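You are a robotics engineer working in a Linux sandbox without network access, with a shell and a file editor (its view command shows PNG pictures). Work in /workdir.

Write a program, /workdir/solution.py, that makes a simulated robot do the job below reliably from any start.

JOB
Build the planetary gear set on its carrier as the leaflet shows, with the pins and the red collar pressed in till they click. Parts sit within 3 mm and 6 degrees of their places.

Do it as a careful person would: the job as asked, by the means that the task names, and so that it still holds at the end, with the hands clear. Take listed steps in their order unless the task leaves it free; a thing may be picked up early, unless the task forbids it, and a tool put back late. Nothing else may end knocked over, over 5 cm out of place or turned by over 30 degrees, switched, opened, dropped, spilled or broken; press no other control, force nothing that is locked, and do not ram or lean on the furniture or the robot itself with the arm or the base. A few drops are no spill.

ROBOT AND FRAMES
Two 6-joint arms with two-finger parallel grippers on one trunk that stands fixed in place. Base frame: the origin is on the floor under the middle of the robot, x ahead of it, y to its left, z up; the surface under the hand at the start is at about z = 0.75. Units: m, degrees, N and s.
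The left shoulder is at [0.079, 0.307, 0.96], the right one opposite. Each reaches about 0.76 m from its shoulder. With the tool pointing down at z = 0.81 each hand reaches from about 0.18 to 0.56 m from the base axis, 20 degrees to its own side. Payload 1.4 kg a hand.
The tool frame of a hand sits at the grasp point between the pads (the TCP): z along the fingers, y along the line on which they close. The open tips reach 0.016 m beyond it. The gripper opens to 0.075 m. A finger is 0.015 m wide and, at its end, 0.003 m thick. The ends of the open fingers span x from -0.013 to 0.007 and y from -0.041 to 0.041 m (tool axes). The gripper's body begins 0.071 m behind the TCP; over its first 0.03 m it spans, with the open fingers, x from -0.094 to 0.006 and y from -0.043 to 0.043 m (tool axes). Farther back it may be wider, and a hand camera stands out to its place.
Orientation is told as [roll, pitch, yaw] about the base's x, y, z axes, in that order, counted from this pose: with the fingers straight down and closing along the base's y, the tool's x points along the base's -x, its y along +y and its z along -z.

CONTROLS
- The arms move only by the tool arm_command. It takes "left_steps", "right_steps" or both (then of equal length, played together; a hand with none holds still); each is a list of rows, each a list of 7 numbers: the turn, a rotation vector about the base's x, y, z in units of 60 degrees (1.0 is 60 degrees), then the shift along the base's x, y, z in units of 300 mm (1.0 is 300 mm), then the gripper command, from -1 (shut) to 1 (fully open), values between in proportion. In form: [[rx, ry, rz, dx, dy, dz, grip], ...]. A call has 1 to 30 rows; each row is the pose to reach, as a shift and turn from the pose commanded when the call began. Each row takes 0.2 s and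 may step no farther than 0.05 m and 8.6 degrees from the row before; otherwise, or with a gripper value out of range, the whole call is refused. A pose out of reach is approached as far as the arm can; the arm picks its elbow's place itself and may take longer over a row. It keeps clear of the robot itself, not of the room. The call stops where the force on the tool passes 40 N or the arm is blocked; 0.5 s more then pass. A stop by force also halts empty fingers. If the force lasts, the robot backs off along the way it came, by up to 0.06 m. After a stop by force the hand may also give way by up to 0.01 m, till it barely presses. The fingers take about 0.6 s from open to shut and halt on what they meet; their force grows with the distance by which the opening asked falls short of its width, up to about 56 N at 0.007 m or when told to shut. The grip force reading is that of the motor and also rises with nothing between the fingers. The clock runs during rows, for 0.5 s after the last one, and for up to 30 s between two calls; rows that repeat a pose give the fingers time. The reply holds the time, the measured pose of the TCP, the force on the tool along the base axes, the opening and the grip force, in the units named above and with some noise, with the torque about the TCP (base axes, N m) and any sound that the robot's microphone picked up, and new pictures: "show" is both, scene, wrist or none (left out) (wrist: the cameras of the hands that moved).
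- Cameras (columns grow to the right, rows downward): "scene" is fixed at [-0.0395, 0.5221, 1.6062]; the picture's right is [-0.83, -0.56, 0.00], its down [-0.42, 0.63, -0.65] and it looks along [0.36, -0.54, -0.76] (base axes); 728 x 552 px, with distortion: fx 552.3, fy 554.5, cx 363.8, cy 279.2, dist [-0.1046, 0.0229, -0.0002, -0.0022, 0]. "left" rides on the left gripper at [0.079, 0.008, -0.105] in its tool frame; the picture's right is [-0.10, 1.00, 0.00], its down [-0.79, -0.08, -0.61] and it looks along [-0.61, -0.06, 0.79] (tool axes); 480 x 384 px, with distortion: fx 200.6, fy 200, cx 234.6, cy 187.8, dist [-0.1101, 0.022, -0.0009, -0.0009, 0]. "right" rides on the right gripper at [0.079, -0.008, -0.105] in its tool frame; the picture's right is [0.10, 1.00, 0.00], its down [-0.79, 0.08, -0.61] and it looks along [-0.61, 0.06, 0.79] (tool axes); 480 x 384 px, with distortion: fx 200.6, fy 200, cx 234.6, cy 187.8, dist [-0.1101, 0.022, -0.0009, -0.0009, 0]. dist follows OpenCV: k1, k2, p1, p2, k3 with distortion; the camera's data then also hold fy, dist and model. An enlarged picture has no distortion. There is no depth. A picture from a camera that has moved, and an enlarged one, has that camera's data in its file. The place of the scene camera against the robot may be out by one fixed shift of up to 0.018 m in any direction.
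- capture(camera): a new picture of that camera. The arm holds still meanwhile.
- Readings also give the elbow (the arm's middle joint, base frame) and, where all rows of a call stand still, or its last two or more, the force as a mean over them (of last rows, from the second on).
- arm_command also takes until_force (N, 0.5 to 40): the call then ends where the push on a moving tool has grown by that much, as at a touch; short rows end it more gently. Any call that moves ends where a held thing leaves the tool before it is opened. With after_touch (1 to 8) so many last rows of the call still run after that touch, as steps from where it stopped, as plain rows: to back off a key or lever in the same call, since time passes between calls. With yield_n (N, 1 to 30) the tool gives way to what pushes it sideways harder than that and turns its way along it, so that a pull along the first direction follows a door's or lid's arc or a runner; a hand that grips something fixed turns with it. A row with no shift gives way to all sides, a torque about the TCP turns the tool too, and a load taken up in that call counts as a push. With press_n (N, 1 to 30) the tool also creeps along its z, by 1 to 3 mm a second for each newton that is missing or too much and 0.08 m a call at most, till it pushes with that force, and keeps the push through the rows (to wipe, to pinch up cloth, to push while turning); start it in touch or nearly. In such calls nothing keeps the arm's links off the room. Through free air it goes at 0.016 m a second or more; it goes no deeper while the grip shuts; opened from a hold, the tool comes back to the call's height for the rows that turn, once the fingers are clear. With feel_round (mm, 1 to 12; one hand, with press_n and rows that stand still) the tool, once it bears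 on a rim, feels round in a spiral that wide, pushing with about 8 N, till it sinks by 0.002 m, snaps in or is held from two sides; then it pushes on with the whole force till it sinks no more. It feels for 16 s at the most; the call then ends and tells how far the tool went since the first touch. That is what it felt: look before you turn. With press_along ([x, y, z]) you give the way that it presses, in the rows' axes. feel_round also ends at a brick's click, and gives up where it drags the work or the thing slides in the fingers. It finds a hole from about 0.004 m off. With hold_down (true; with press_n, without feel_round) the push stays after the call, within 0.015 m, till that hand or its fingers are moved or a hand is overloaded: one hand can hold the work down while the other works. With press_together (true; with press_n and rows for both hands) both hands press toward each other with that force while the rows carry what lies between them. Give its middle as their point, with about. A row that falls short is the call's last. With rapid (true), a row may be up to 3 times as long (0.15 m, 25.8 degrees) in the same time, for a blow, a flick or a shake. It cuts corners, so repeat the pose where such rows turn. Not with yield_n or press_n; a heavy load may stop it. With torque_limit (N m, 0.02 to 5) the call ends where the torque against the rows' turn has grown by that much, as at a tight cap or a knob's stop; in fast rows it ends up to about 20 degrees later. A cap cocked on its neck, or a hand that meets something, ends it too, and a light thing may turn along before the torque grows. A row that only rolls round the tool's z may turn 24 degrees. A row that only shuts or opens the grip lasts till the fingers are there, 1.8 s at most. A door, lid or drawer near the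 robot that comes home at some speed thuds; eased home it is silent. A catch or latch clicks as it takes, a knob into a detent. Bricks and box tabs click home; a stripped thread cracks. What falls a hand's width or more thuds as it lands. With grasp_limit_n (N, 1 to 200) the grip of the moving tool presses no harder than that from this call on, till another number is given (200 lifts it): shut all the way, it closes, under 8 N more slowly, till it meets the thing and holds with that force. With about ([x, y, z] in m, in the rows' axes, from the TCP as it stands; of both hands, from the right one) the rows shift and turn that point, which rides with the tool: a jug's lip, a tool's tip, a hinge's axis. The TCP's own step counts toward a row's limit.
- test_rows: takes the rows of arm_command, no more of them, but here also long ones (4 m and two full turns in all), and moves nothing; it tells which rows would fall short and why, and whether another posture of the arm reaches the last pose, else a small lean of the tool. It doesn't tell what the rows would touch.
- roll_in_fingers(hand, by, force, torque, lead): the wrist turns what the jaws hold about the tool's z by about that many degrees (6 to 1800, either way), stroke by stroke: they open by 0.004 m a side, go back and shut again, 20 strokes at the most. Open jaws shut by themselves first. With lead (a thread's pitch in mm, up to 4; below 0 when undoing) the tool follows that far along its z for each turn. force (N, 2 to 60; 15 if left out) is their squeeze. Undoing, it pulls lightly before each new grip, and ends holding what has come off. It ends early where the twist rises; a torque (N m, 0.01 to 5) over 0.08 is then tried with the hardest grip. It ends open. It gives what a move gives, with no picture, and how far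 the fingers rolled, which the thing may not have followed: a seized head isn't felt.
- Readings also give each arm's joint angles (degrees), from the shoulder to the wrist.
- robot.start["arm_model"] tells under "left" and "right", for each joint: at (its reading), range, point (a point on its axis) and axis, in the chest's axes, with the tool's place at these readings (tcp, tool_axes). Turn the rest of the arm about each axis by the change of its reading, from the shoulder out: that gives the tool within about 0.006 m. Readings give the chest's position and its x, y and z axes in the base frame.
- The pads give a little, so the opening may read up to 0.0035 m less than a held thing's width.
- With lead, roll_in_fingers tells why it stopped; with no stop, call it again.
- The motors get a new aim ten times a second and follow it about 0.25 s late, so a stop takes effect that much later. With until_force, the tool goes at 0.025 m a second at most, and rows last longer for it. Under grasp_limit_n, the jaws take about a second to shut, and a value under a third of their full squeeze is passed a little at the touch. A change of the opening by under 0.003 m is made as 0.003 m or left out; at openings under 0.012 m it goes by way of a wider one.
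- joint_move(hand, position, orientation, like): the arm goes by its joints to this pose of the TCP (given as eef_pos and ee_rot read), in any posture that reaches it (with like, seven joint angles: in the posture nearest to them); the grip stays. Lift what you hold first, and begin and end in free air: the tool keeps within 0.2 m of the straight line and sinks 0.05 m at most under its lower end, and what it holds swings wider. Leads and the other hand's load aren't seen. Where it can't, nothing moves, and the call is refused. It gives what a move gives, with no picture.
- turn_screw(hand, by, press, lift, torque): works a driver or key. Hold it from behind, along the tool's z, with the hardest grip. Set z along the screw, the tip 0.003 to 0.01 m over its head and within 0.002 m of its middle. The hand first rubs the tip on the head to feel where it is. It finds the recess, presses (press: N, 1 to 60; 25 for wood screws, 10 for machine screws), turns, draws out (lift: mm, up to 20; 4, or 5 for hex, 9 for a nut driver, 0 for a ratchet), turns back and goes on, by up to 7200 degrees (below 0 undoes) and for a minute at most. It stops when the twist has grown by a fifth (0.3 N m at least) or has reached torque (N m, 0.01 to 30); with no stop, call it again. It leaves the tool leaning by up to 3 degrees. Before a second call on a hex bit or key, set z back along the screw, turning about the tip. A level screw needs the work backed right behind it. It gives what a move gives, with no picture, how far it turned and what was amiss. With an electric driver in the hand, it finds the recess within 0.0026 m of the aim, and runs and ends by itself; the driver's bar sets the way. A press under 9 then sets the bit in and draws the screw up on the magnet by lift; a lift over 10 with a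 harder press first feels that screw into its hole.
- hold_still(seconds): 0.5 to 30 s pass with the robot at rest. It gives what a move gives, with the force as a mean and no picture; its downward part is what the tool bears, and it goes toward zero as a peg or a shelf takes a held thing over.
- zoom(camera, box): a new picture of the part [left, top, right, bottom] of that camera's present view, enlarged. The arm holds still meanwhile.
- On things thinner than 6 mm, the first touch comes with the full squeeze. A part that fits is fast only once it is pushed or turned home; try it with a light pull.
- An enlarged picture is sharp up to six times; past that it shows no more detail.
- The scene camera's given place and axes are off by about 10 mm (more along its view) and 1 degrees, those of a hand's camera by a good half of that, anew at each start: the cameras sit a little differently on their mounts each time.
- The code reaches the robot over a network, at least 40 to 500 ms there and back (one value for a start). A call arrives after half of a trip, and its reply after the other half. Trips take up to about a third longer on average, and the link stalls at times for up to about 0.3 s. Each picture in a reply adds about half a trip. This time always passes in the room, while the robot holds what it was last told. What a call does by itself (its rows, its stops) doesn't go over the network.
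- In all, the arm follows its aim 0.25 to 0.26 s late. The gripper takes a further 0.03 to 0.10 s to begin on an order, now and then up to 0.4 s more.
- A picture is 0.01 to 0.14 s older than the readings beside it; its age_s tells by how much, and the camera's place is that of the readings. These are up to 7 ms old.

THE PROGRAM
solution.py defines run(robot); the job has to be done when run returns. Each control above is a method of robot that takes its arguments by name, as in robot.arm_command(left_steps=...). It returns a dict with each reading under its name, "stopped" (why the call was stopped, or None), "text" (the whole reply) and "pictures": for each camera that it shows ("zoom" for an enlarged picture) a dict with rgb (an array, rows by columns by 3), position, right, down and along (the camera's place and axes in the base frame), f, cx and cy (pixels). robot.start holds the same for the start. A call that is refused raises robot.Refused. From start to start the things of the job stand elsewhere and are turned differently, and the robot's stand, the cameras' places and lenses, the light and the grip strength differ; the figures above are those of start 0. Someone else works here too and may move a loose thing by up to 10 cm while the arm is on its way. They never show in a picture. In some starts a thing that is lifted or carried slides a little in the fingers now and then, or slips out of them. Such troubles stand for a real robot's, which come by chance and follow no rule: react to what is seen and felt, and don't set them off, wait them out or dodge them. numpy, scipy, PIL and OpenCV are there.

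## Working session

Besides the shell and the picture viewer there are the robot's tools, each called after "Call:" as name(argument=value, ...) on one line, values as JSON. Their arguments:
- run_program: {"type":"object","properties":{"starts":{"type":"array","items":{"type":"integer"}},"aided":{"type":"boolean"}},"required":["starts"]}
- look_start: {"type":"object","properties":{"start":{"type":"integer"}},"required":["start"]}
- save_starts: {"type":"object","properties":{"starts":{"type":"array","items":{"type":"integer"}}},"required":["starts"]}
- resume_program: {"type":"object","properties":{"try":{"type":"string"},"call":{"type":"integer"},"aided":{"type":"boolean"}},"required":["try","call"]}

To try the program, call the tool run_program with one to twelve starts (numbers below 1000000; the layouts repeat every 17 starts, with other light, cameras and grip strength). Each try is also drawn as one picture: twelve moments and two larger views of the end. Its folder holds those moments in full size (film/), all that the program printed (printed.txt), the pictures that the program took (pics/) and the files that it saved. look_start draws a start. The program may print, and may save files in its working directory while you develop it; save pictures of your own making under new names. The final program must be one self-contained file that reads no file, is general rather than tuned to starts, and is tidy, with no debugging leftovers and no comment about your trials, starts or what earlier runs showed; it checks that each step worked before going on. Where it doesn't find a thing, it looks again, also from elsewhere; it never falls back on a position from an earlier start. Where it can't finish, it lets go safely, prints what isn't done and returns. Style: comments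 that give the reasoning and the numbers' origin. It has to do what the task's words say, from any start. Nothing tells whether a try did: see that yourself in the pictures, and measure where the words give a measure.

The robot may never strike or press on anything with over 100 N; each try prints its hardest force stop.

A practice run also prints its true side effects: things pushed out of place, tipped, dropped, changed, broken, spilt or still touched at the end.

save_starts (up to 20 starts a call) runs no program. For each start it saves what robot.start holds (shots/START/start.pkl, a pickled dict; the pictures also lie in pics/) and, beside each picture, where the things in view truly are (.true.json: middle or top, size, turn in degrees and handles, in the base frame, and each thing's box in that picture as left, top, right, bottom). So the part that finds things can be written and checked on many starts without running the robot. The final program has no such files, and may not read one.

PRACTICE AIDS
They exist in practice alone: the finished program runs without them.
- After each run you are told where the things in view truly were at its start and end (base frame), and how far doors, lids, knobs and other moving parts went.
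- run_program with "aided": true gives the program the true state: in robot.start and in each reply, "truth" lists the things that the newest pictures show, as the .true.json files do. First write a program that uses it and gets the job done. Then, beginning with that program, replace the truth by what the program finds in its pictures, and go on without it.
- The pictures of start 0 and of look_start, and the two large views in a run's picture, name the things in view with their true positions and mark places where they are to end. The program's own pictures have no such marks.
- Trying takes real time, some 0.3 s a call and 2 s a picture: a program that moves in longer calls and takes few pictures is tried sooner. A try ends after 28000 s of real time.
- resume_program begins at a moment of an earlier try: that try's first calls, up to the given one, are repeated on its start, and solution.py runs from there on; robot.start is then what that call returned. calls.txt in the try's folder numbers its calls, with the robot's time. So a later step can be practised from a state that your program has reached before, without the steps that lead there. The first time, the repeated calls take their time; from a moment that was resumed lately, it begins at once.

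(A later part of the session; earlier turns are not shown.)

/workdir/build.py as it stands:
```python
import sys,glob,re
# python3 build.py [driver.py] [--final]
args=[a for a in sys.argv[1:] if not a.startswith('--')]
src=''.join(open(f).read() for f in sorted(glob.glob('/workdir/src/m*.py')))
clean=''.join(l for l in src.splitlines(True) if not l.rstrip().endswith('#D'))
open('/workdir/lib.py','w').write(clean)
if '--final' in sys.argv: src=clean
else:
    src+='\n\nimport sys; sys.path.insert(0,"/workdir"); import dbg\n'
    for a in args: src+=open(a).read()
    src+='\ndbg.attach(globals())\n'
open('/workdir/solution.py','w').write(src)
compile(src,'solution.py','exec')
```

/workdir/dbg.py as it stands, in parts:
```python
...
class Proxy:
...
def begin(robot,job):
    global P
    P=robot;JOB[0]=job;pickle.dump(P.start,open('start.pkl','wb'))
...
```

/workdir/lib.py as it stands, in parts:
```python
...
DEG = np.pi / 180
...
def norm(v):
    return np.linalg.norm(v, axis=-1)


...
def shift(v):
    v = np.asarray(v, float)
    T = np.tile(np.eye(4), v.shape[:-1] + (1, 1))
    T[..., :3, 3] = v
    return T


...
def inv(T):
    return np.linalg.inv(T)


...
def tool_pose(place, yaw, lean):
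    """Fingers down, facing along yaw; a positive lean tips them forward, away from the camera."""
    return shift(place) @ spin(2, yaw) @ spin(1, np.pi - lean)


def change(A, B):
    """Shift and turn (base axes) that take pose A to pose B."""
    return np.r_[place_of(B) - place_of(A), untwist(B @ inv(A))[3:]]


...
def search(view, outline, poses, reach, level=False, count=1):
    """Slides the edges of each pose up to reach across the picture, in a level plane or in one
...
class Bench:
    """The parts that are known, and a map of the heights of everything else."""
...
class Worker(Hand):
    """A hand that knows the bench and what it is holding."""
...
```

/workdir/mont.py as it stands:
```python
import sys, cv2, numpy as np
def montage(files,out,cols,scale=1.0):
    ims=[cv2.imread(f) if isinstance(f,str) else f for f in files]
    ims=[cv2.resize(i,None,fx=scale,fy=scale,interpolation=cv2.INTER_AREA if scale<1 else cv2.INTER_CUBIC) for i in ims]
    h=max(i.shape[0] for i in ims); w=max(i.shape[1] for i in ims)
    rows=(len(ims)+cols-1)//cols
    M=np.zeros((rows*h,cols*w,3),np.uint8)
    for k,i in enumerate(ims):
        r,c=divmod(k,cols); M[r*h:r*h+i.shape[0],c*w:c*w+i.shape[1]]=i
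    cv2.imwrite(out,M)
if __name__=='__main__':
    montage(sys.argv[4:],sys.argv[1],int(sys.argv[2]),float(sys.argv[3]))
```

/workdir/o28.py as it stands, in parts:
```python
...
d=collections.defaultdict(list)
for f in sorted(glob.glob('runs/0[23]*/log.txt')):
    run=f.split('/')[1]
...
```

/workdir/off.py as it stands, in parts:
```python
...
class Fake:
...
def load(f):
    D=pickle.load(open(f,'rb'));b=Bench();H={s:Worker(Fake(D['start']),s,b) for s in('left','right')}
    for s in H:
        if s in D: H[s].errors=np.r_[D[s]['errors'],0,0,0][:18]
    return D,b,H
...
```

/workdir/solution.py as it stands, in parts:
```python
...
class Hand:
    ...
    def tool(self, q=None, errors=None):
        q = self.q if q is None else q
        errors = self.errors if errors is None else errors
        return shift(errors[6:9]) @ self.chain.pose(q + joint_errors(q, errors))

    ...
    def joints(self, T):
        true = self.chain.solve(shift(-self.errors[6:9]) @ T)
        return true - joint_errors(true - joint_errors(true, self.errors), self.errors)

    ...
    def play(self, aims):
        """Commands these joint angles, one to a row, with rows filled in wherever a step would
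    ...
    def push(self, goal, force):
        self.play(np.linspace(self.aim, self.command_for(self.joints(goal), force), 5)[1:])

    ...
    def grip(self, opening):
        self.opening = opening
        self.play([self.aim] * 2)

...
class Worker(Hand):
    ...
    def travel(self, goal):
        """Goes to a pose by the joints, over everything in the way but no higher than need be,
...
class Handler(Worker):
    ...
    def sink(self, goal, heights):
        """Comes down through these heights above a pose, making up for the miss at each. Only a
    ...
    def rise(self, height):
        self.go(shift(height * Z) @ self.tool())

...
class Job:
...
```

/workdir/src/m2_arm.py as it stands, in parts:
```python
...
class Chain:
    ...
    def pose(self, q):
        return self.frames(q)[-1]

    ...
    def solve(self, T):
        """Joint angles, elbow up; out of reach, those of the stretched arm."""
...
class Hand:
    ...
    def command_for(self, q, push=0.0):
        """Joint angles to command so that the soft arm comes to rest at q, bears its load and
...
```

```bash
cd /workdir && cat > o29.py <<'E'
from off import *
S=pickle.load(open('runs/032_start3/start.pkl','rb'));H={s:Worker(Fake(S),s,Bench()) for s in('left','right')}
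rows=[]
for f in sorted(glob.glob('runs/0[23]*/log.txt')):
    run=f.split('/')[1]
    if int(run[:3])<26: continue
    blocked=set();side=None
    for l in open(f):
        m=re.search(r'PICK (\w+) ([a-z ]+?) \[',l)
        if m: side,name=m.groups()
        m=re.search(r'CARRY \S+ \[(.*)\]',l)
        if m: tp=np.array(m.group(1).split(),float)
        if 'blocked' in l: blocked.add(int(l.split()[0]))
        m=re.search(r'^ *(\d+) push (\d+) \[(.*?)\] \[(.*?)\] (\w+)',l)
        if m:
            n,F=int(m.group(1)),int(m.group(2));h=H[side];T=tool_pose(tp[:3],tp[3]*DEG,tp[4]*DEG)
            h.in_hand=shift(inv(T)[:3,:3]@(-25*Z)+5*Z)
            q=h.chain.solve(T);c=h.command_for(q,F);d=change(T,h.chain.pose(c))
            rows.append((norm(d[:3]),norm(d[3:])/DEG,np.degrees(c-q),n in blocked,F,run,n,name,m.group(5),m.group(4)))
rows.sort(key=lambda r:-r[0])
seen=set()
for r in rows[:400]:
    k=(r[5],round(r[0]/3),r[3],r[4])
    if k in seen or r[0]<88: continue
    seen.add(k);print('%.0f mm %.0f deg'%r[:2],r[2].round(1),*r[3:])
E
python3 o29.py | head -70
```

```text
162 mm 27 deg [ 0.   8.7  5.4 12.9 -0.6  0. ] True 20 032_start32 955 collar True 1.0 -0.1 2.5
149 mm 24 deg [ 0.   7.3  4.5 12.1  3.2  0. ] True 16 032_start3 337 pin False 3.6 1.8 0.2
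145 mm 23 deg [ 0.   7.3  4.4 11.3 -2.3  0. ] True 16 032_start3 309 pin False 3.4 1.1 2.3
145 mm 24 deg [-0.   9.4  5.5  8.9  0.2  0. ] False 23 030_start12 1452 collar True -2.3 -2.0 23.9
141 mm 23 deg [ 0.   7.3  4.4 10.7  2.9  0. ] True 16 032_start3 2456 pin False 3.6 1.1 0.4
140 mm 23 deg [ 0.   8.2  5.  10.3  0.2  0. ] False 20 032_start12 1044 collar True -1.7 -1.0 22.4
139 mm 23 deg [ 0.   8.8  5.3  8.8 -2.2 -0. ] True 23 029_start33 287 pin False -0.3 1.6 4.4
138 mm 23 deg [ 0.   8.   5.  10.3  0.2 -0. ] True 20 032_start22 965 collar True -0.5 -0.2 4.6
135 mm 22 deg [ 0.   8.9  5.2  8.  -2.1 -0. ] False 23 029_start33 254 pin False -3.3 1.8 23.7
134 mm 22 deg [-0.   9.   5.2  7.2 -2.5 -0. ] False 23 029_start25 332 pin False -0.9 1.2 27.2
134 mm 22 deg [-0.   9.   5.2  7.2 -2.5 -0. ] True 23 029_start25 340 pin False -0.8 2.0 4.5
134 mm 21 deg [-0.   7.2  4.3  9.8  1.6 -0. ] True 16 032_start20 340 pin False 0.1 -0.2 1.1
132 mm 22 deg [0.  8.9 5.2 7.3 2.7 0. ] False 23 029_start23 579 pin False -0.1 -0.9 25.5
132 mm 22 deg [0.  8.9 5.2 7.3 2.7 0. ] True 23 029_start23 587 pin False -0.2 -1.2 5.2
132 mm 22 deg [ 0.   8.4  5.2  8.9  0.9 -0. ] False 23 026_start6 203 pin False -2.4 1.4 25.4
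131 mm 22 deg [ 0.   6.9  4.3 10.3 -0.5  0. ] False 16 032_start32 954 collar False -2.8 -1.5 17.9
131 mm 24 deg [-0.   6.7  4.8 12.6 -0.8  0. ] False 20 030_start19 1451 collar True -2.1 0.3 19.7
131 mm 21 deg [ 0.   5.4  3.5 12.2 -0.5  0. ] True 12 032_start3 845 pin False 1.1 1.0 -0.4
130 mm 21 deg [ 0.   5.4  3.5 12.2 -0.5  0. ] True 12 032_start3 2063 pin False -0.1 0.0 0.5
129 mm 21 deg [-0.   6.9  4.3  9.9 -0.1  0. ] True 16 032_start32 930 collar False -1.2 -0.8 2.9
128 mm 23 deg [ 0.   7.3  4.8 10.5  0.5 -0. ] False 20 030_start4 1031 collar True -4.1 2.1 23.5
128 mm 20 deg [ 0.   5.8  3.6 10.4  0.2 -0. ] True 12 032_start20 1469 pin False 4.5 -1.6 2.0
127 mm 21 deg [0.  8.2 4.8 7.7 0.2 0. ] False 20 030_start12 1451 collar False -2.0 -0.8 21.3
126 mm 20 deg [0.  8.9 5.  5.5 3.5 0. ] False 23 026_start6 347 pin False 0.5 0.8 25.5
124 mm 20 deg [-0.   8.   4.7  7.7  0.2 -0. ] False 20 026_start5 992 collar True -1.8 0.1 19.6
123 mm 20 deg [-0.   5.4  3.5 10.9 -0.7  0. ] True 12 032_start3 1711 pin False 0.9 0.3 0.1
121 mm 20 deg [ 0.   7.7  4.6  7.6 -2.  -0. ] False 20 029_start33 286 pin False -1.5 0.8 21.4
121 mm 20 deg [ 0.   7.7  4.6  7.6 -2.  -0. ] True 20 029_start33 294 pin True -1.1 2.3 5.3
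121 mm 19 deg [ 0.   5.4  3.4 10.5 -0.4  0. ] True 12 032_start3 1027 pin False -0.1 -0.2 1.0
121 mm 20 deg [-0.   7.7  4.7  7.8 -0.4 -0. ] False 20 029_start23 1209 collar True -2.4 1.7 20.1
119 mm 19 deg [ 0.   8.4  4.9  5.8 -0.9 -0. ] False 23 029_start31 794 pin False -1.0 1.7 25.7
118 mm 19 deg [-0.   7.7  4.5  7.  -1.8 -0. ] False 20 029_start33 253 pin False -1.6 2.0 22.7
118 mm 19 deg [ 0.   5.4  3.4 10.1 -0.5  0. ] True 12 032_start3 1783 pin False 0.4 -0.4 0.2
118 mm 20 deg [-0.   7.5  4.6  7.9 -0.   0. ] False 20 030_start13 1386 collar True -1.8 -1.1 22.8
118 mm 19 deg [-0.   8.4  4.9  5.7 -0.9 -0. ] False 23 029_start31 651 pin False -0.7 -0.6 27.7
118 mm 19 deg [-0.   8.3  4.9  6.1 -0.2  0. ] False 23 029_start19 252 pin False -2.2 -1.4 26.3
118 mm 19 deg [-0.   7.8  4.5  6.3 -2.2 -0. ] False 20 029_start25 331 pin False -2.1 2.2 23.8
116 mm 18 deg [ 0.   5.7  3.4  9.   0.6 -0. ] True 12 032_start20 479 pin False 1.8 -1.4 0.6
116 mm 19 deg [-0.   7.7  4.5  6.4  2.3  0. ] False 20 029_start23 578 pin False 0.3 0.1 23.8
116 mm 19 deg [ 0.   6.7  4.   7.8 -1.1  0. ] False 16 030_start9 264 pin True 0.0 0.6 17.2
116 mm 20 deg [ 0.   7.3  4.5  7.7  0.8 -0. ] False 20 026_start6 202 pin False -4.0 2.4 25.2
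116 mm 18 deg [ 0.   5.7  3.4  8.9  0.6 -0. ] False 12 032_start20 812 pin True 0.1 -1.0 14.5
115 mm 18 deg [-0.   5.5  3.4  9.3  0.3  0. ] True 12 032_start3 1465 pin False -0.8 -0.6 -0.2
114 mm 19 deg [-0.   6.6  4.   8.2  0.2  0. ] False 16 032_start12 1043 collar False -1.7 -0.8 20.2
113 mm 18 deg [0.  5.4 3.3 9.  2.4 0. ] False 12 032_start3 336 pin False -4.0 -2.1 15.0
112 mm 18 deg [0.  5.5 3.3 8.9 1.1 0. ] True 12 032_start3 713 pin False 2.7 1.1 0.5
112 mm 19 deg [ 0.   6.4  4.   8.3  0.2 -0. ] False 16 032_start22 964 collar False 0.3 -0.5 17.0
110 mm 18 deg [-0.   7.8  4.7  5.9 -0.5  0. ] False 23 029_start31 211 pin False -1.8 -0.7 25.8
110 mm 17 deg [0.  7.7 4.4 4.8 3.1 0. ] False 20 026_start6 346 pin False -1.2 -1.1 21.7
110 mm 17 deg [ 0.   5.5  3.3  8.5 -1.7  0. ] False 12 032_start3 308 pin False -1.9 -1.7 13.6
109 mm 17 deg [-0.   5.5  3.3  8.4 -0.6  0. ] True 12 032_start3 690 pin False -0.2 0.0 -1.0
109 mm 17 deg [ 0.   5.5  3.3  8.4 -1.7  0. ] False 12 030_start20 286 pin True -5.9 -1.9 14.5
109 mm 17 deg [ 0.   8.4  4.7  3.7 -1.6 -0. ] False 23 029_start31 723 pin False -1.7 -0.4 24.1
109 mm 17 deg [-0.   5.5  3.3  8.3 -1.7  0. ] False 12 032_start3 772 pin False -3.8 -2.5 14.2
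109 mm 19 deg [-0.   7.4  4.7  6.5  3.2  0. ] False 23 026_start2 448 pin False -2.1 -1.3 27.8
108 mm 17 deg [ 0.   6.6  3.8  6.6  2.7 -0. ] False 16 032_start22 478 pin True 1.5 -0.5 16.7
107 mm 17 deg [-0.   7.6  4.4  5.1  0.1 -0. ] False 20 030_start10 978 collar True -0.7 1.1 20.5
106 mm 17 deg [-0.   5.5  3.3  7.9  2.1  0. ] False 12 032_start3 1843 pin False -0.5 -1.1 14.5
106 mm 17 deg [ 0.   5.5  3.3  7.8 -1.5  0. ] True 12 032_start3 383 pin False -0.7 -0.9 0.5
106 mm 19 deg [ 0.   5.4  3.8 10.1 -0.6  0. ] False 16 030_start19 1450 collar False -4.3 -2.0 17.2
104 mm 17 deg [ 0.   7.3  4.3  5.  -0.8 -0. ] False 20 029_start31 793 pin False -1.2 1.3 22.9
104 mm 18 deg [ 0.   5.9  3.8  8.4  0.4 -0. ] False 16 030_start4 1030 collar False -2.2 1.0 21.1
103 mm 17 deg [ 0.   7.3  4.3  4.9 -0.8 -0. ] False 20 029_start31 650 pin False -0.7 0.2 23.0
103 mm 17 deg [ 0.   7.2  4.3  5.3 -0.2  0. ] False 20 029_start19 251 pin False -3.1 -2.1 23.4
103 mm 16 deg [ 0.   5.4  3.2  7.6  0.1 -0. ] False 12 030_start20 403 pin True -2.5 1.7 14.7
103 mm 16 deg [-0.   5.4  3.2  7.5  1.3 -0. ] False 12 032_start20 364 pin True -0.4 -0.7 14.8
103 mm 17 deg [0.  6.5 3.8 6.2 0.1 0. ] False 16 030_start12 1450 collar False -2.5 -1.5 17.3
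102 mm 16 deg [-0.   5.3  3.2  7.6  0.5  0. ] False 12 029_start20 191 pin True 0.9 1.1 13.3
102 mm 18 deg [ 0.   7.3  4.6  5.7 -0.3  0. ] False 23 026_start0 202 pin False -1.7 -0.1 26.0
100 mm 16 deg [-0.   6.4  3.8  6.1 -0.1  0. ] False 16 032_start7 1059 collar True -1.5 -1.0 18.1Exception ignored on flushing sys.stdout:
BrokenPipeError: [Errno 32] Broken pipe
```

```bash
cd /workdir && cat > o30.py <<'E'
from off import *
S=pickle.load(open('runs/032_start3/start.pkl','rb'));H={s:Worker(Fake(S),s,Bench()) for s in('left','right')}
rows=[]
for f in sorted(glob.glob('runs/03*/log.txt')):
    run=f.split('/')[1]
    blocked=set();side=None;pF=0;pd=None
    for l in open(f):
        m=re.search(r'PICK (\w+) ([a-z ]+?) \[',l)
        if m: side,name=m.groups()
        m=re.search(r'CARRY \S+ \[(.*)\]',l)
        if m: tp=np.array(m.group(1).split(),float)
        if 'blocked' in l: blocked.add(int(l.split()[0]))
        m=re.search(r'^ *(\d+) push (\d+) \[(.*?)\] \[(.*?)\] (\w+)',l)
        if m:
            n,F=int(m.group(1)),int(m.group(2));h=H[side];T=tool_pose(tp[:3],tp[3]*DEG,tp[4]*DEG)
            h.in_hand=shift(inv(T)[:3,:3]@(-25*Z)+5*Z)
            q=h.chain.solve(T);c=h.command_for(q,F);d=change(T,h.chain.pose(c))
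            c0=h.command_for(q,pF if F>8 else 2.5);s=change(h.chain.pose(c0),h.chain.pose(c));pF=F
            rows.append((norm(s[:3]),norm(s[3:])/DEG,norm(d[:3]),norm(d[3:])/DEG,n in blocked,F,run,n,m.group(5)))
R=np.array([r[:6] for r in rows],float)
import matplotlib
E
cat >> o30.py <<'E'
E
sed -i '$d' o30.py; cat >> o30.py <<'E'
for F in (8,12,16,20,23):
    for b in (0,1):
        m=(R[:,5]==F)&(R[:,4]==b)
        if m.any(): print(F,b,m.sum(),'step',np.sort(R[m,0])[[0,-1]],np.sort(R[m,0])[-6:].round(0),'total',np.sort(R[m,2])[[0,-1]],'deg',np.sort(R[m,3])[[0,-1]])
E
python3 o30.py; ./lg 029_start33 280 296
```

```text
8 0 175 step [14.92 60.24] [59. 59. 60. 60. 60. 60.] total [21.7  88.02] deg [ 1.5  14.08]
8 1 14 step [51.97 62.26] [60. 61. 61. 61. 61. 62.] total [76.02 90.92] deg [11.9  14.62]
12 0 127 step [10.86 37.77] [35. 36. 36. 36. 37. 38.] total [ 32.56 115.55] deg [ 2.25 17.99]
12 1 48 step [34.57 42.87] [42. 42. 43. 43. 43. 43.] total [105.66 130.58] deg [16.53 21.11]
16 0 22 step [10.87 31.8 ] [26. 26. 27. 28. 28. 32.] total [ 43.42 130.99] deg [ 3.   21.54]
16 1 10 step [31.32 36.29] [34. 34. 34. 35. 35. 36.] total [129.02 148.94] deg [21.14 23.98]
20 0 10 step [16.23 27.04] [21. 23. 25. 25. 25. 27.] total [ 83.03 140.25] deg [14.99 24.08]
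20 1 2 step [26.59 31.06] [27. 31.] total [137.89 161.61] deg [23.36 26.93]
23 0 1 step [18.11 18.11] [18.] total [144.74 144.74] deg [23.79 23.79]
 280    sink 5 [0.1 -0.4 3.6 -0.5 0.1 -0.3] [0.1 -1.1 1.5] 10.80
 281    sink 3 [0.0 -0.6 4.7 -0.5 0.1 -0.4] [-1.0 0.4 1.6] 10.80
 282    sink 1 [0.1 -0.5 5.9 -0.6 0.0 -0.1] [-1.4 0.3 3.8] 10.80
 282 reached 6.94 entry 8
 283 push 8 [-0.5 0.5 2.6 -0.3 0.2 0.0] [-3.8 1.8 10.3] False
 284 push 12 [-1.1 0.8 0.8 -0.3 0.2 -0.1] [-0.7 0.6 15.8] False
 285 push 16 [-2.6 1.9 -0.5 0.0 0.7 -0.1] [-1.2 0.6 17.8] False
 286 push 20 [-4.7 3.6 -3.6 0.4 1.2 0.1] [-1.5 0.8 21.4] False
 287 STOPPED  4 (left hand): the arm was blocked
 287 push 23 [-0.7 -1.4 3.1 -0.9 0.3 -0.1] [-0.3 1.6 4.4] False
 289 held 1 None None 10.80 pinion pin [459.0 -43.0 794.0] yaw 31.0 tilt 8
 289 carrier 0.81 160 [-1.0 -0.7 -3.1 -0.0 0.1 -0.2]
 289 miss [-0.9 2.0 3.5] [-0.8 0.3 0.2] pinion pin [459.0 -43.0 794.0] yaw 31.0 tilt 8
 290 FEEL [[0.0003, -0.0004, -0.0011]]
 291 push 8 [-0.4 1.2 -0.6 -1.6 -0.5 -1.1] [-1.7 1.5 13.9] False
 292 push 12 [-1.8 1.8 -2.2 -1.3 0.1 -1.1] [-3.5 0.5 17.2] False
 293 push 16 [-2.8 2.8 -3.7 -0.9 0.5 -1.0] [-3.3 2.5 22.6] False
 294 STOPPED  4 (left hand): the arm was blocked
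 294 TEXT heard: snap
 294 push 20 [-0.1 -1.8 0.7 -2.1 0.0 -1.3] [-1.1 2.3 5.3] True
 296 held 1 None None 10.80 pinion pin [460.0 -44.0 792.0] yaw 32.0 tilt 5
 296 carrier 0.78 162 [0.2 0.1 -2.9 -0.2 0.1 -0.1]
 296 miss [-0.3 0.5 1.4] [-0.9 0.0 -0.3] pinion pin [460.0 -44.0 792.0] yaw 32.0 tilt 5
```

```bash
cd /workdir && python3 build.py && cat >> solution.py <<'E'


def run(robot):
    robot = dbg.Proxy(robot)
    job = Job(robot)
    dbg.begin(robot, job)
    hand = job.hands[1]
    hand.grip(0)
    goal = tool_pose([670, -100, 766], 15 * DEG, 35 * DEG)
    hand.travel(shift(60 * Z) @ goal)
    for forces, rows in (([4, 8, 12, 16, 20, 24], 4), (range(3, 31, 1), 2), (range(4, 31, 2), 3), ([4, 8, 12, 16, 20, 24], 14)):
        h = hand.sink(goal, np.r_[40, 30, 20, 14, 8:-24:-2])
        g = shift(h * Z) @ goal
        for f in forces:
            a0 = hand.chain.pose(hand.aim)
            c = hand.command_for(hand.joints(g), f)
            hand.play(np.linspace(hand.aim, c, rows + 1)[1:])
            d = change(hand.chain.pose(hand.joints(g)), hand.chain.pose(c))
            s = change(a0, hand.chain.pose(c))
            dbg.log(rows, f, 'total', norm(d[:3]), norm(d[3:]) / DEG, 'step', norm(s[:3]), norm(s[3:]) / DEG, dbg.d6(g, hand.tool()), hand.force, hand.stopped)
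            if hand.stopped:
                break
        hand.push(g, 0)
        hand.lead[:] = 0
        hand.rise(50)
E
```

```text
(no output)
```

Call:
run_program(starts=[3], aided=true)

```text
start 3: the program ran to its end; ended at 176 s after 93 calls; force stops 0; side effects: none; picture: runs/033_start3/film.png
truly, at the start (base frame, m): needle thrust bearing middle [0.455, -0.038, 0.764], turned -90.0 degrees; centre gear middle [0.482, -0.24, 0.761], turned 109.0 degrees; planet pinion middle [0.482, -0.145, 0.76], turned -86.0 degrees; planet pinion middle [0.564, 0.153, 0.76], turned -134.0 degrees; planet pinion middle [0.592, 0.412, 0.76], turned 5.0 degrees; planet pinion middle [0.761, 0.317, 0.76], turned 169.0 degrees; ring gear middle [0.639, -0.211, 0.76], turned -6.0 degrees; star plate middle [0.455, 0.056, 0.764], turned -45.0 degrees; pinion pin middle [0.399, 0.218, 0.756], turned -161.0 degrees; pinion pin middle [0.588, 0.29, 0.756], turned 32.0 degrees; pinion pin middle [0.54, -0.123, 0.756], turned -137.0 degrees; pinion pin middle [0.471, 0.394, 0.756], turned 89.0 degrees; lock collar middle [0.507, -0.311, 0.756], turned 117.0 degrees; planet carrier middle [0.61, 0.02, 0.786], turned -90.0 degrees; bore plug middle [0.46, 0.454, 0.76], turned -90.0 degrees
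truly, at the end (base frame, m): needle thrust bearing middle [0.455, -0.038, 0.764], turned -90.0 degrees; centre gear middle [0.482, -0.24, 0.761], turned 109.0 degrees; planet pinion middle [0.482, -0.145, 0.76], turned -86.0 degrees; planet pinion middle [0.564, 0.153, 0.76], turned -134.0 degrees; planet pinion middle [0.592, 0.412, 0.76], turned 5.0 degrees; planet pinion middle [0.761, 0.317, 0.76], turned 169.0 degrees; ring gear middle [0.639, -0.211, 0.76], turned -6.0 degrees; star plate middle [0.455, 0.056, 0.764], turned -45.0 degrees; pinion pin middle [0.399, 0.218, 0.756], turned -161.0 degrees; pinion pin middle [0.588, 0.29, 0.756], turned 32.0 degrees; pinion pin middle [0.54, -0.123, 0.756], turned -137.0 degrees; pinion pin middle [0.471, 0.394, 0.756], turned 89.0 degrees; lock collar middle [0.507, -0.311, 0.756], turned 117.0 degrees; planet carrier middle [0.61, 0.02, 0.786], turned -90.0 degrees; leaflet middle [0.827, 0.05, 0.883], turned -91.0 degrees; bore plug middle [0.46, 0.454, 0.76], turned -90.0 degrees
```

```bash
cd /workdir && ./lg 033_start3 0 9999 'sink|travel' | cut -c1-150
```

```text
  21 4 4 total 36.69 5.68 step 31.71 5.52 [-2.8 1.1 -6.1 0.3 -0.6 0.1] [4.2 1.2 1.1] False
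  22 4 8 total 72.12 11.20 step 35.65 5.52 [0.7 2.3 -1.8 0.6 -1.6 0.1] [2.5 0.2 7.1] False
  23 STOPPED  4 (right hand): the arm was blocked (hand on something outside)
  23 4 12 total 106.86 16.72 step 34.91 5.52 [6.6 4.2 11.2 1.1 -3.0 0.1] [-2.1 -0.3 1.6] stopped in row 4 (right hand): the arm was blocked (hand on s
  40 2 3 total 5.80 0.83 step 18.86 4.14 [-18.4 -4.5 -20.3 -1.2 3.3 -0.2] [-3.3 -0.6 0.2] False
  41 2 4 total 13.95 2.19 step 8.91 1.38 [-13.7 -3.0 -10.4 -0.8 2.1 -0.3] [-1.9 -1.0 2.3] False
  42 2 5 total 22.64 3.57 step 8.86 1.38 [-17.3 -4.2 -16.6 -1.1 3.1 -0.2] [1.5 0.6 2.2] False
  43 2 6 total 31.38 4.95 step 8.82 1.38 [-14.4 -2.7 -11.8 -0.9 2.3 -0.2] [-0.9 -0.3 3.4] False
  44 2 7 total 40.11 6.33 step 8.77 1.38 [-14.3 -2.4 -10.4 -0.8 2.3 -0.2] [-1.1 0.3 5.2] False
  45 2 8 total 48.80 7.71 step 8.73 1.38 [-14.9 -2.9 -12.1 -1.0 2.5 -0.3] [-0.1 0.0 7.1] False
  46 2 9 total 57.46 9.08 step 8.68 1.38 [-14.1 -3.0 -12.3 -1.0 2.2 -0.3] [1.5 0.3 6.6] False
  47 2 10 total 66.07 10.46 step 8.64 1.38 [-16.3 -3.6 -12.8 -1.2 2.8 -0.3] [0.2 -0.8 10.4] False
  48 2 11 total 74.63 11.84 step 8.59 1.38 [-14.4 -3.0 -12.8 -1.0 2.2 -0.2] [1.5 0.5 8.5] False
  49 2 12 total 83.14 13.22 step 8.54 1.38 [-19.6 -4.2 -19.9 -1.4 3.6 0.0] [-0.1 -0.6 9.5] False
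  50 2 13 total 91.60 14.60 step 8.50 1.38 [-16.2 -3.4 -14.2 -1.2 2.8 -0.1] [-1.3 -0.7 10.5] False
  51 TEXT right hand out of reach, approached as far as the arm can: row 1 (row 1: the arm is stretched; short by 0.003 m and 1.0 degrees)
  51 2 14 total 100.01 15.98 step 8.45 1.38 [-15.9 -3.2 -14.1 -1.1 2.7 -0.1] [-1.1 0.3 11.4] True
  69 3 4 total 25.05 6.83 step 35.48 5.52 [-32.7 0.1 -1.3 -0.2 5.3 0.1] [-12.7 -5.7 19.1] False
  70 3 6 total 25.31 4.59 step 18.50 2.76 [-33.1 -0.0 -1.8 -0.2 5.1 0.2] [-9.1 -4.5 20.9] False
  71 3 8 total 36.19 3.28 step 18.33 2.76 [-33.3 -0.0 -2.0 -0.3 5.7 0.5] [-7.4 -4.1 24.4] False
  72 3 10 total 51.14 3.96 step 18.15 2.76 [-33.9 -0.5 -2.7 -0.5 6.0 0.4] [-8.8 -4.1 25.4] False
  73 3 12 total 67.36 5.98 step 17.97 2.76 [-34.1 -0.8 -3.3 -0.8 6.6 0.5] [-9.5 -4.4 28.4] False
  74 3 14 total 83.98 8.44 step 17.79 2.76 [-31.5 -1.3 2.2 -0.7 5.4 0.5] [3.2 -0.1 2.7] False
  75 3 16 total 100.69 11.03 step 17.61 2.76 [-32.4 -2.0 1.4 -0.5 5.0 0.7] [0.2 1.2 2.6] False
  76 3 18 total 117.35 13.70 step 17.42 2.76 [-32.7 -2.2 1.3 -0.5 4.9 0.6] [5.6 1.9 4.5] False
  77 3 20 total 133.89 16.39 step 17.23 2.76 [-34.2 -2.7 0.6 -0.6 4.9 0.8] [7.8 1.5 5.1] False
  78 3 22 total 150.27 19.10 step 17.03 2.76 [-35.2 -3.1 -0.3 -0.7 5.2 0.8] [4.9 1.8 6.9] False
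  79 STOPPED  3 (right hand): the arm was blocked (hand on something outside)
  79 3 24 total 166.45 21.83 step 16.84 2.76 [-27.1 -0.7 4.0 0.1 2.6 0.7] [4.0 1.0 -0.1] stopped in row 3 (right hand): the arm was blocked (hand on s
  87 14 4 total 23.05 2.75 step 29.83 5.51 [-21.4 -7.7 -23.2 -1.5 4.1 0.0] [0.1 0.4 -0.4] False
  88 14 8 total 57.68 8.24 step 35.08 5.51 [-23.9 -8.6 -25.6 -1.8 4.9 -0.0] [-2.6 -0.4 5.5] False
  89 14 12 total 91.71 13.75 step 34.33 5.51 [-24.7 -8.6 -26.5 -1.8 5.1 0.0] [-0.9 -0.6 7.7] False
  90 14 16 total 124.90 19.26 step 33.56 5.51 [-27.2 -10.0 -27.8 -2.1 5.7 -0.1] [-0.5 1.1 12.3] False
  91 STOPPED  14 (right hand): the arm was blocked (hand on something outside)
  91 14 20 total 157.16 24.77 step 32.77 5.51 [-14.6 -5.6 -1.6 -0.9 2.2 -0.1] [1.4 0.0 1.1] stopped in row 14 (right hand): the arm was blocked (hand 
```

```bash
cd /workdir && ./lg 032_start9 855 1000 'travel|fingers r|fingers l|options' | cut -c1-140 | head -130
```

```text
 858 carrier 0.98 202 [1.2 0.1 -0.2 -0.2 0.0 -0.3]
 858 SEATED 0.81 [4.4 1.0 4.4 1.1 4.4 1.2] planet pinion [596.0 -80.0 792.0] yaw -6.0 tilt 0
 860 carrier 0.98 223 [0.7 -0.1 0.5 0.0 0.1 -0.2]
 860 phase 0.75 44.12
 860 phase 0.15 0.94
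 860 phase 0.17 136.57
 860 phase 0.38 68.62
 863 spot pinion [9.5 8.7] [0.7 0.0 0.6 0.0 -0.0 -0.3] [358.8 275.7 760.5] planet pinion [362.0 276.0 760.0] yaw 34.0 tilt 0
 865 PICK left pinion [353.7 284.3 774.3 -56.1 39.8 0.4] 0.00
 867 spot pinion [8.8] [0.9 1.7 -0.5 -0.0 0.3 0.1] [359.5 275.7 761.1] planet pinion [362.0 276.0 760.0] yaw 34.0 tilt 0
 868    sink 36.00 [1.1 0.7 -1.2 -0.3 0.3 0.4] [-0.7 -1.1 0.2] 48.30
 869    sink 27 [1.5 1.1 1.7 -0.2 0.2 0.3] [-0.1 0.0 0.5] 48.30
 870    sink 20 [0.2 0.9 0.8 -0.2 0.0 0.3] [-0.7 -0.6 1.5] 48.30
 871    sink 15 [0.1 1.0 0.1 -0.1 -0.0 0.3] [0.0 -0.2 0.4] 48.30
 872    sink 12 [0.2 1.1 -0.5 -0.1 -0.1 0.4] [0.4 0.2 -0.2] 48.30
 873 spot pinion [9.3] [-0.1 0.2 -0.5 -0.1 -0.1 -1.0] [360.5 277.4 760.7] planet pinion [362.0 276.0 760.0] yaw 34.0 tilt 0
 874    sink 9 [-1.0 0.5 -0.2 0.0 0.1 0.8] [-0.1 -0.5 0.9] 48.30
 875    sink 6 [-2.0 -0.7 -0.9 -0.2 0.3 0.2] [-1.3 -1.1 0.0] 48.30
 876    sink 4 [-0.8 -0.3 -0.3 -0.2 0.4 0.1] [-1.4 -0.2 0.5] 48.30
 877    sink 2 [0.4 0.1 -0.4 -0.1 0.3 0.0] [-0.1 -0.4 -0.8] 48.30
 878    sink 0 [1.4 0.3 0.6 -0.0 0.0 0.0] [-0.6 0.4 0.7] 48.30
 879 gripped 31.90 [1.5 0.3 0.5 0.0 -0.0 -0.1]
 880 lifted 31.90 [-0.3 -0.4 -2.1] [7.6 0.0 24.5]
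 880 CARRY 2.20 [552.6 -38.2 805.6 -64.5 40.0 0.0]
 882 held 1 0.86 [-0.0 -0.1 -0.1 0.0 -0.0 0.0] 31.90 planet pinion [562.0 -41.0 840.0] yaw 27.0 tilt 0
 882 INSERT pinion [0.0 35.0 0.0]
 883 held 1 0.81 [-0.1 -0.1 -0.1 0.0 0.1 0.0] 31.90 planet pinion [562.0 -41.0 840.0] yaw 27.0 tilt 0
 883 carrier 0.91 136 [0.1 -0.6 -0.2 -0.1 0.0 -0.3]
 884    sink 46 [1.5 5.0 2.4 -0.3 0.2 1.0] [-0.2 -0.2 0.0] 31.90
 885    sink 43 [2.0 2.6 -1.5 0.0 0.4 0.4] [0.5 1.2 -1.4] 31.90
 886    sink 40 [0.9 0.7 1.1 -0.0 0.3 0.2] [0.0 0.2 -0.5] 31.90
 887 held 1 0.82 [0.1 -0.1 -0.1 0.1 -0.0 -0.3] 31.90 planet pinion [562.0 -46.0 832.0] yaw 26.0 tilt 0
 887 carrier 0.88 129 [0.1 -0.3 -0.1 -0.1 -0.0 -0.4]
 888    sink 37 [-0.4 0.2 -3.4 -0.0 0.5 0.0] [0.0 0.6 -0.8] 31.90
 889    sink 35 [-0.4 0.1 -1.4 0.0 0.4 0.1] [0.3 0.4 -0.9] 31.90
 890    sink 33 [-0.4 0.1 0.6 0.0 0.4 0.1] [0.5 0.1 -0.1] 31.90
 891 held 1 0.80 [0.1 -0.0 -0.0 -0.0 -0.0 0.0] 31.90 planet pinion [561.0 -47.0 825.0] yaw 26.0 tilt 0
 891 carrier 0.83 127 [0.5 -0.4 -0.1 -0.1 -0.0 -0.3]
 892    sink 31 [-0.4 -0.4 2.4 -0.1 0.3 0.0] [-0.7 0.7 -0.9] 31.90
 893    sink 29.00 [0.2 -0.9 1.4 -0.1 0.3 -0.0] [-1.6 0.4 -1.3] 31.90
 894    sink 26.18 [0.9 -1.2 2.5 -0.2 0.1 -0.0] [-0.1 0.1 -0.3] 31.90
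 895    sink 23.36 [1.6 -1.8 5.2 -0.6 -0.5 -0.1] [1.4 -0.1 1.4] 31.90
 896    sink 20.55 [1.6 -2.0 7.7 -0.7 -0.6 -0.1] [-2.4 1.0 2.4] 31.90
 896 reached 28.20 entry 28 lowest -2.00
 897 held 1 0.80 [0.0 -0.1 -0.0 -0.1 -0.0 0.0] 31.90 planet pinion [564.0 -49.0 820.0] yaw 26.0 tilt 1
 897 carrier 0.84 127 [-0.0 -0.4 -0.8 -0.1 0.0 -0.5]
 897 miss [2.3 -2.5 29.1] [-0.8 -0.7 0.0] planet pinion [564.0 -49.0 820.0] yaw 26.0 tilt 1
 898 FEEL [[-0.0012, -0.0003, -0.0004]]
 899 held 1 0.77 [0.0 -0.0 -0.1 0.3 0.1 0.2] 31.90 planet pinion [564.0 -50.0 821.0] yaw 26.0 tilt 8
 899 carrier 0.81 132 [-0.6 -0.2 -2.3 -0.0 0.1 -0.4]
 899 miss [3.5 -4.4 30.0] [-4.2 -6.0 0.2] planet pinion [564.0 -50.0 821.0] yaw 26.0 tilt 8
 900 CARRY 2.11 [552.4 -37.6 805.9 -64.4 40.4 0.0]
 903 held 1 0.85 [0.1 0.0 0.1 -0.2 -0.1 0.0] 31.90 planet pinion [557.0 -43.0 833.0] yaw 26.0 tilt 2
 903 INSERT pinion [0.0 35.0 0.0]
 904 held 1 0.80 [-0.1 -0.1 -0.1 0.0 0.2 0.0] 31.90 planet pinion [557.0 -43.0 833.0] yaw 26.0 tilt 2
 904 carrier 0.89 129 [-0.1 -0.5 -0.3 -0.1 -0.0 -0.3]
 905    sink 46 [-2.9 2.8 -5.7 0.7 1.6 0.6] [-0.3 0.6 -0.7] 31.90
 906    sink 43 [-1.7 2.3 -5.7 0.7 1.1 0.3] [0.5 -0.6 -0.4] 31.90
 907    sink 40 [-0.2 1.2 -3.2 0.4 0.6 0.1] [-0.2 0.6 -0.3] 31.90
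 908 held 1 0.81 [0.1 -0.0 -0.0 0.0 -0.0 -0.0] 31.90 planet pinion [561.0 -45.0 828.0] yaw 26.0 tilt 1
 908 carrier 0.86 124 [0.1 -1.1 0.1 -0.1 -0.0 -0.5]
 909    sink 37 [0.5 1.4 -2.0 0.2 0.2 0.2] [2.0 -1.1 -0.8] 31.90
 910    sink 35 [1.0 1.1 0.9 0.2 0.0 0.3] [2.1 -1.3 -1.9] 31.90
 911    sink 33 [1.4 0.9 0.6 0.1 -0.2 0.2] [0.8 -0.5 0.0] 31.90
 912 held 1 0.81 [-0.0 -0.1 -0.0 0.1 -0.0 -0.0] 31.90 planet pinion [563.0 -46.0 825.0] yaw 26.0 tilt 0
 912 carrier 0.85 126 [0.1 -0.9 -0.0 -0.1 -0.1 -0.5]
 913    sink 31 [0.4 1.0 -1.1 0.2 -0.0 0.1] [1.1 -1.4 -1.6] 31.90
 914    sink 29.00 [0.3 0.8 0.9 0.3 0.0 0.2] [-0.3 0.3 -1.0] 31.90
 915    sink 26.18 [1.6 -1.2 4.3 -0.1 -0.5 0.0] [0.8 0.6 -0.1] 31.90
 916    sink 23.36 [3.2 -2.4 5.1 -0.5 -1.2 0.0] [2.3 -0.8 1.3] 31.90
 917    sink 20.55 [3.3 -2.9 7.6 -0.8 -1.6 0.1] [-1.0 0.4 1.1] 31.90
 918    sink 17.73 [3.1 -3.2 10.5 -0.9 -1.5 -0.0] [-1.0 0.4 2.4] 31.90
 918 reached 28.21 entry 28 lowest -2.00
 919 held 1 0.80 [-0.0 -0.0 0.0 -0.1 0.1 -0.0] 31.90 planet pinion [565.0 -50.0 821.0] yaw 26.0 tilt 2
 919 carrier 0.83 125 [-0.6 -0.8 -0.8 -0.1 0.1 -0.5]
 919 miss [4.4 -3.7 29.2] [-1.0 -1.6 -0.0] planet pinion [565.0 -50.0 821.0] yaw 26.0 tilt 2
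 920 FEEL [[-0.0008, 0.0001, -0.0004]]
 921 held 1 0.73 [0.0 0.0 -0.0 0.3 -0.0 0.2] 31.90 planet pinion [566.0 -51.0 821.0] yaw 26.0 tilt 7
 921 carrier 0.76 126 [-1.5 -0.7 -2.5 0.0 0.2 -0.4]
 921 miss [5.5 -5.0 29.8] [-3.6 -5.4 0.4] planet pinion [566.0 -51.0 821.0] yaw 26.0 tilt 7
 922 CARRY 2.10 [552.3 -37.3 805.9 -64.6 40.6 0.0]
 925 held 1 0.84 [0.0 0.0 0.1 -0.3 -0.0 0.1] 31.90 planet pinion [556.0 -43.0 832.0] yaw 26.0 tilt 2
 925 INSERT pinion [0.0 35.0 0.0]
 926 held 1 0.82 [-0.1 -0.1 -0.1 -0.1 0.2 0.0] 31.90 planet pinion [556.0 -43.0 832.0] yaw 26.0 tilt 2
 926 carrier 0.91 128 [0.1 -0.5 -0.1 -0.1 -0.0 -0.4]
 927    sink 46 [-3.6 5.5 -8.7 1.2 1.7 0.8] [-2.7 0.4 -1.4] 31.90
 928    sink 43 [-0.4 3.4 -5.6 0.7 0.8 0.5] [0.8 1.0 -1.8] 31.90
 929    sink 40 [1.3 2.2 -2.9 0.4 0.2 0.3] [1.2 -1.1 -1.1] 31.90
 930 held 1 0.80 [0.1 0.0 -0.0 0.2 -0.1 -0.0] 31.90 planet pinion [563.0 -45.0 828.0] yaw 26.0 tilt 1
 930 carrier 0.87 129 [0.3 -0.6 -0.0 -0.1 -0.1 -0.4]
 931    sink 37 [0.2 2.1 -3.1 0.5 0.4 0.2] [1.7 -0.5 -0.8] 31.90
 932    sink 35 [0.2 0.7 1.2 0.4 0.1 0.1] [-0.7 -0.1 -1.8] 31.90
 933    sink 33 [1.2 -0.1 2.6 0.3 -0.0 0.0] [0.6 -0.6 -0.1] 31.90
 934 held 1 0.80 [-0.0 -0.1 -0.0 -0.1 0.1 0.0] 31.90 planet pinion [563.0 -47.0 827.0] yaw 26.0 tilt 0
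 934 carrier 0.89 128 [0.3 -0.9 0.1 -0.1 -0.0 -0.4]
 935    sink 31 [0.6 0.5 1.7 0.2 -0.0 0.0] [0.9 -0.1 -1.1] 31.90
 936    sink 29.00 [0.4 0.5 1.5 0.1 -0.1 0.0] [0.8 -0.3 -0.4] 31.90
 937    sink 26.18 [0.9 0.0 1.9 -0.0 -0.3 0.1] [0.6 0.7 -0.4] 31.90
 938    sink 23.36 [2.3 -1.7 4.8 -0.4 -0.7 -0.0] [1.9 0.2 0.1] 31.90
 939    sink 20.55 [2.8 -2.7 7.2 -0.9 -1.4 -0.0] [-1.4 2.4 0.8] 31.90
 940    sink 17.73 [3.0 -2.6 9.7 -0.8 -1.2 -0.0] [0.2 1.3 2.7] 31.90
 940 reached 27.47 entry 28 lowest -2.00
 941 held 1 0.79 [0.0 -0.0 -0.0 0.0 -0.0 0.0] 31.90 planet pinion [566.0 -51.0 820.0] yaw 25.0 tilt 2
 941 carrier 0.80 126 [-0.3 -0.5 -1.1 -0.1 0.0 -0.4]
 941 miss [4.8 -4.7 28.8] [-0.8 -1.3 -0.0] planet pinion [566.0 -51.0 820.0] yaw 25.0 tilt 2
 942 FEEL [[-0.0006, -0.0003, 0.0001]]
 943 held 1 0.73 [0.0 0.0 -0.0 0.4 -0.0 0.2] 31.90 planet pinion [566.0 -52.0 821.0] yaw 24.0 tilt 6
 943 carrier 0.85 125 [-1.8 -1.1 -2.3 -0.1 0.1 -0.6]
 943 miss [5.9 -6.7 29.8] [-3.2 -5.2 -1.3] planet pinion [566.0 -52.0 821.0] yaw 24.0 tilt 6
 944 CARRY 2.10 [552.3 -37.1 805.9 -64.8 40.8 0.1]
 947 held 1 0.84 [0.0 0.1 0.1 -0.1 -0.0 0.0] 31.90 planet pinion [557.0 -37.0 831.0] yaw 27.0 tilt 2
 947 INSERT pinion [0.0 35.0 0.0]
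 948 held 1 0.80 [-0.1 -0.1 -0.1 -0.1 0.0 0.0] 31.90 planet pinion [557.0 -37.0 831.0] yaw 27.0 tilt 2
 948 carrier 0.88 129 [0.3 -0.2 -0.1 -0.1 0.0 -0.3]
 949    sink 46 [-3.8 7.9 -12.2 1.4 2.0 1.1] [0.1 -0.7 -1.4] 31.90
 950    sink 43 [0.1 6.0 -6.2 1.0 1.0 1.0] [1.1 -0.6 -1.2] 31.90
 951    sink 40 [2.2 1.6 -0.6 0.1 0.2 0.4] [0.7 -0.3 -0.9] 31.90
 952 held 1 0.79 [-0.0 -0.0 -0.0 0.1 0.1 -0.0] 31.90 planet pinion [563.0 -43.0 831.0] yaw 26.0 tilt 1
 952 carrier 0.87 130 [0.3 -0.4 0.1 -0.2 -0.1 -0.4]
 953    sink 37 [0.8 0.6 -0.6 0.4 0.4 0.3] [-0.1 0.2 -0.7] 31.90
 954    sink 35 [-1.2 0.8 -3.4 0.0 0.2 0.1] [1.8 0.0 -0.6] 31.90
 955    sink 33 [-1.1 0.8 -1.5 0.0 0.2 0.1] [-0.8 0.5 -1.3] 31.90
 956 held 1 0.80 [0.0 -0.1 -0.0 -0.1 0.1 0.0] 31.90 planet pinion [559.0 -44.0 823.0] yaw 25.0 tilt 0
 956 carrier 0.80 125 [0.3 -0.4 -0.1 -0.1 -0.0 -0.4]
 957    sink 31 [0.3 -0.2 3.1 -0.3 -0.0 0.2] [-1.4 1.8 -0.8] 31.90
 958    sink 29.00 [2.0 -1.1 4.7 -0.4 -0.3 0.2] [-0.8 0.4 -0.3] 31.90
 959    sink 26.18 [0.7 -0.8 0.7 -0.5 -0.3 0.2] [0.6 0.5 0.2] 31.90
 960    sink 23.36 [0.6 -0.8 3.0 -0.5 -0.3 0.1] [0.7 0.0 1.8] 31.90
 961    sink 20.55 [0.7 -1.1 5.7 -0.6 -0.6 0.1] [-1.4 2.0 2.1] 31.90
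 962    sink 17.73 [0.4 -1.5 8.2 -0.7 -0.6 -0.1] [-2.8 2.3 2.0] 31.90
```

```bash
cd /workdir && cat > o31.py <<'E'
import glob,re,sys,collections
import numpy as np
np.set_printoptions(precision=1,suppress=True,linewidth=170)
D=collections.defaultdict(list)
for f in sorted(sum([glob.glob('runs/%s_*/log.txt'%r) for r in sys.argv[1:]],[])):
    run=f.split('/')[1];L=open(f).read().split('\n')
    # true seats: from truth of pins when seated
    pins=[np.array(m.group(1).split(),float) for l in L for m in [re.search(r'miss .* pinion pin \[(.*?)\]',l)] if m]
    pins=[p for p in pins if p[2]<793.5]
    if len(pins)<4: continue
    c=np.mean(pins[-4:],0)[:2];seats=[p[:2] for p in pins]+[c];done=set()
    for l in L:
        m=re.search(r'PICK (\w+) ([a-z ]+?) \[',l)
        if m: side,name=m.groups();k=l
        m=re.search(r'CARRY \S+ \[(.*)\]',l)
        if m: tp=np.array(m.group(1).split(),float)
        m=re.search(r'(\d+) miss \[(.*?)\] \[(.*?)\] .*?\[(.*?)\] yaw \S+ tilt (\d+)',l)
        if m and k not in done:
            done.add(k)
            seen=np.array(m.group(2).split(),float);t=np.array(m.group(4).split(),float)
            true=min((t[:2]-s for s in seats),key=np.linalg.norm)
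            e=seen[:2]-true;h=np.array([np.cos(np.radians(tp[3])),np.sin(np.radians(tp[3]))])
            D[name].append((tp[4],e@h,e@[-h[1],h[0]],seen[2],run[4:],m.group(1)))
for k,v in D.items():
    v.sort();a=np.array([x[:4] for x in v]);print(k,len(v),'radial mean %.2f sd %.2f lateral mean %.2f sd %.2f'%(a[:,1].mean(),a[:,1].std(),a[:,2].mean(),a[:,2].std()))
    for lo,hi in((0,27),(27,33),(33,42),(42,70)):
        m=(a[:,0]>=lo)&(a[:,0]<hi)
        if m.any(): print('   lean',lo,hi,np.sort(a[m,1]))
E
python3 o31.py 032; python3 o31.py 030
```

```text
pin 38 radial mean -0.73 sd 1.08 lateral mean 0.06 sd 0.80
   lean 0 27 [-1.8 -1.4 -1.2 -1.2 -1.  -1.  -0.9 -0.8 -0.8 -0.8 -0.8 -0.7 -0.7 -0.7 -0.6 -0.6 -0.5 -0.4 -0.3 -0.1  0. ]
   lean 27 33 [-1.2 -0.8 -0.8 -0.7 -0.6 -0.5 -0.4 -0.4 -0.3  0.   0.1]
   lean 33 42 [-5.5 -0.2  0.6  2.5]
   lean 42 70 [-2.6 -0.5]
bearing 9 radial mean 5.10 sd 5.83 lateral mean 1.20 sd 4.44
   lean 0 27 [-1.2 -0.7 -0.3  0.3 10.2 11.8 12.1 12.1]
   lean 42 70 [1.6]
centre gear 9 radial mean 2.39 sd 6.24 lateral mean -3.38 sd 5.45
   lean 0 27 [-9.   0.   0.1  1.4  1.7 12.  12.9]
   lean 33 42 [0.5 1.9]
pinion 37 radial mean -1.14 sd 1.76 lateral mean -0.12 sd 1.04
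   lean 0 27 [-3.3 -2.6 -2.4 -1.6 -1.4 -1.4 -1.3 -1.1 -0.9 -0.9 -0.5 -0.4 -0.2 -0.1  0.   0.   0.1  0.5  0.7]
   lean 27 33 [-1.2]
   lean 33 42 [-4.5 -2.5 -1.7 -0.6 -0.6 -0.5 -0.2  0.1  0.3  0.4  0.7  0.8]
   lean 42 70 [-7.9 -3.5 -3.  -2.8  1.3]
ring gear 7 radial mean 3.89 sd 5.25 lateral mean -3.51 sd 8.22
   lean 0 27 [-1.9  1.4  3.5 15.9]
   lean 27 33 [1.5 2.3]
   lean 33 42 [4.6]
star plate 7 radial mean 3.37 sd 8.59 lateral mean -1.87 sd 4.36
   lean 0 27 [-12.4  -0.4  -0.2   0.2  11.7  12.3  12.4]
collar 7 radial mean 3.85 sd 5.82 lateral mean -2.18 sd 7.70
   lean 0 27 [-0.9  0.3  0.3 14.1]
   lean 27 33 [ 1.3 11.8]
   lean 33 42 [0.1]
pin 28 radial mean -0.73 sd 0.52 lateral mean 0.05 sd 0.48
   lean 0 27 [-1.7 -1.6 -1.5 -1.3 -1.3 -1.2 -1.2 -1.1 -1.1 -1.  -0.9 -0.8 -0.7 -0.7 -0.7 -0.7 -0.7 -0.6 -0.5 -0.4 -0.4 -0.4 -0.1  0.2  0.3]
   lean 27 33 [-0.3  0.3]
   lean 33 42 [-0.5]
bearing 7 radial mean 1.36 sd 8.09 lateral mean -2.23 sd 8.25
   lean 0 27 [-13.1  -1.6  -1.1   0.5   0.6  13.4]
   lean 27 33 [10.7]
centre gear 7 radial mean 0.32 sd 8.41 lateral mean 4.08 sd 6.81
   lean 0 27 [-11.5  -9.7   0.7  10.1]
   lean 27 33 [-0.5]
   lean 42 70 [ 0.2 12.9]
pinion 33 radial mean -1.37 sd 1.30 lateral mean -0.03 sd 0.62
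   lean 0 27 [-3.2 -2.  -1.9 -1.8 -1.8 -1.5 -1.4 -1.4 -1.3 -1.3 -1.3 -1.  -0.8 -0.7 -0.7 -0.7 -0.6 -0.5 -0.5 -0.3 -0.1  0.8]
   lean 27 33 [-1.7 -1.  -0.4 -0.4 -0. ]
   lean 33 42 [-3.5 -0.8 -0.1]
   lean 42 70 [-4.9 -4.5 -4.2]
ring gear 8 radial mean -1.93 sd 10.72 lateral mean 1.37 sd 9.55
   lean 0 27 [-21.7 -14.2  -1.7   1.1   1.3   2.4]
   lean 27 33 [ 1.2 16.2]
star plate 7 radial mean 1.58 sd 7.91 lateral mean 1.66 sd 7.83
   lean 0 27 [-12.8  -0.6  -0.3  -0.1   0.8  11.6  12.5]
collar 7 radial mean 1.60 sd 9.32 lateral mean 3.65 sd 5.40
   lean 0 27 [-13.7  -0.5  -0.4   0.8  13.3]
   lean 27 33 [15.7]
   lean 33 42 [-3.9]
```

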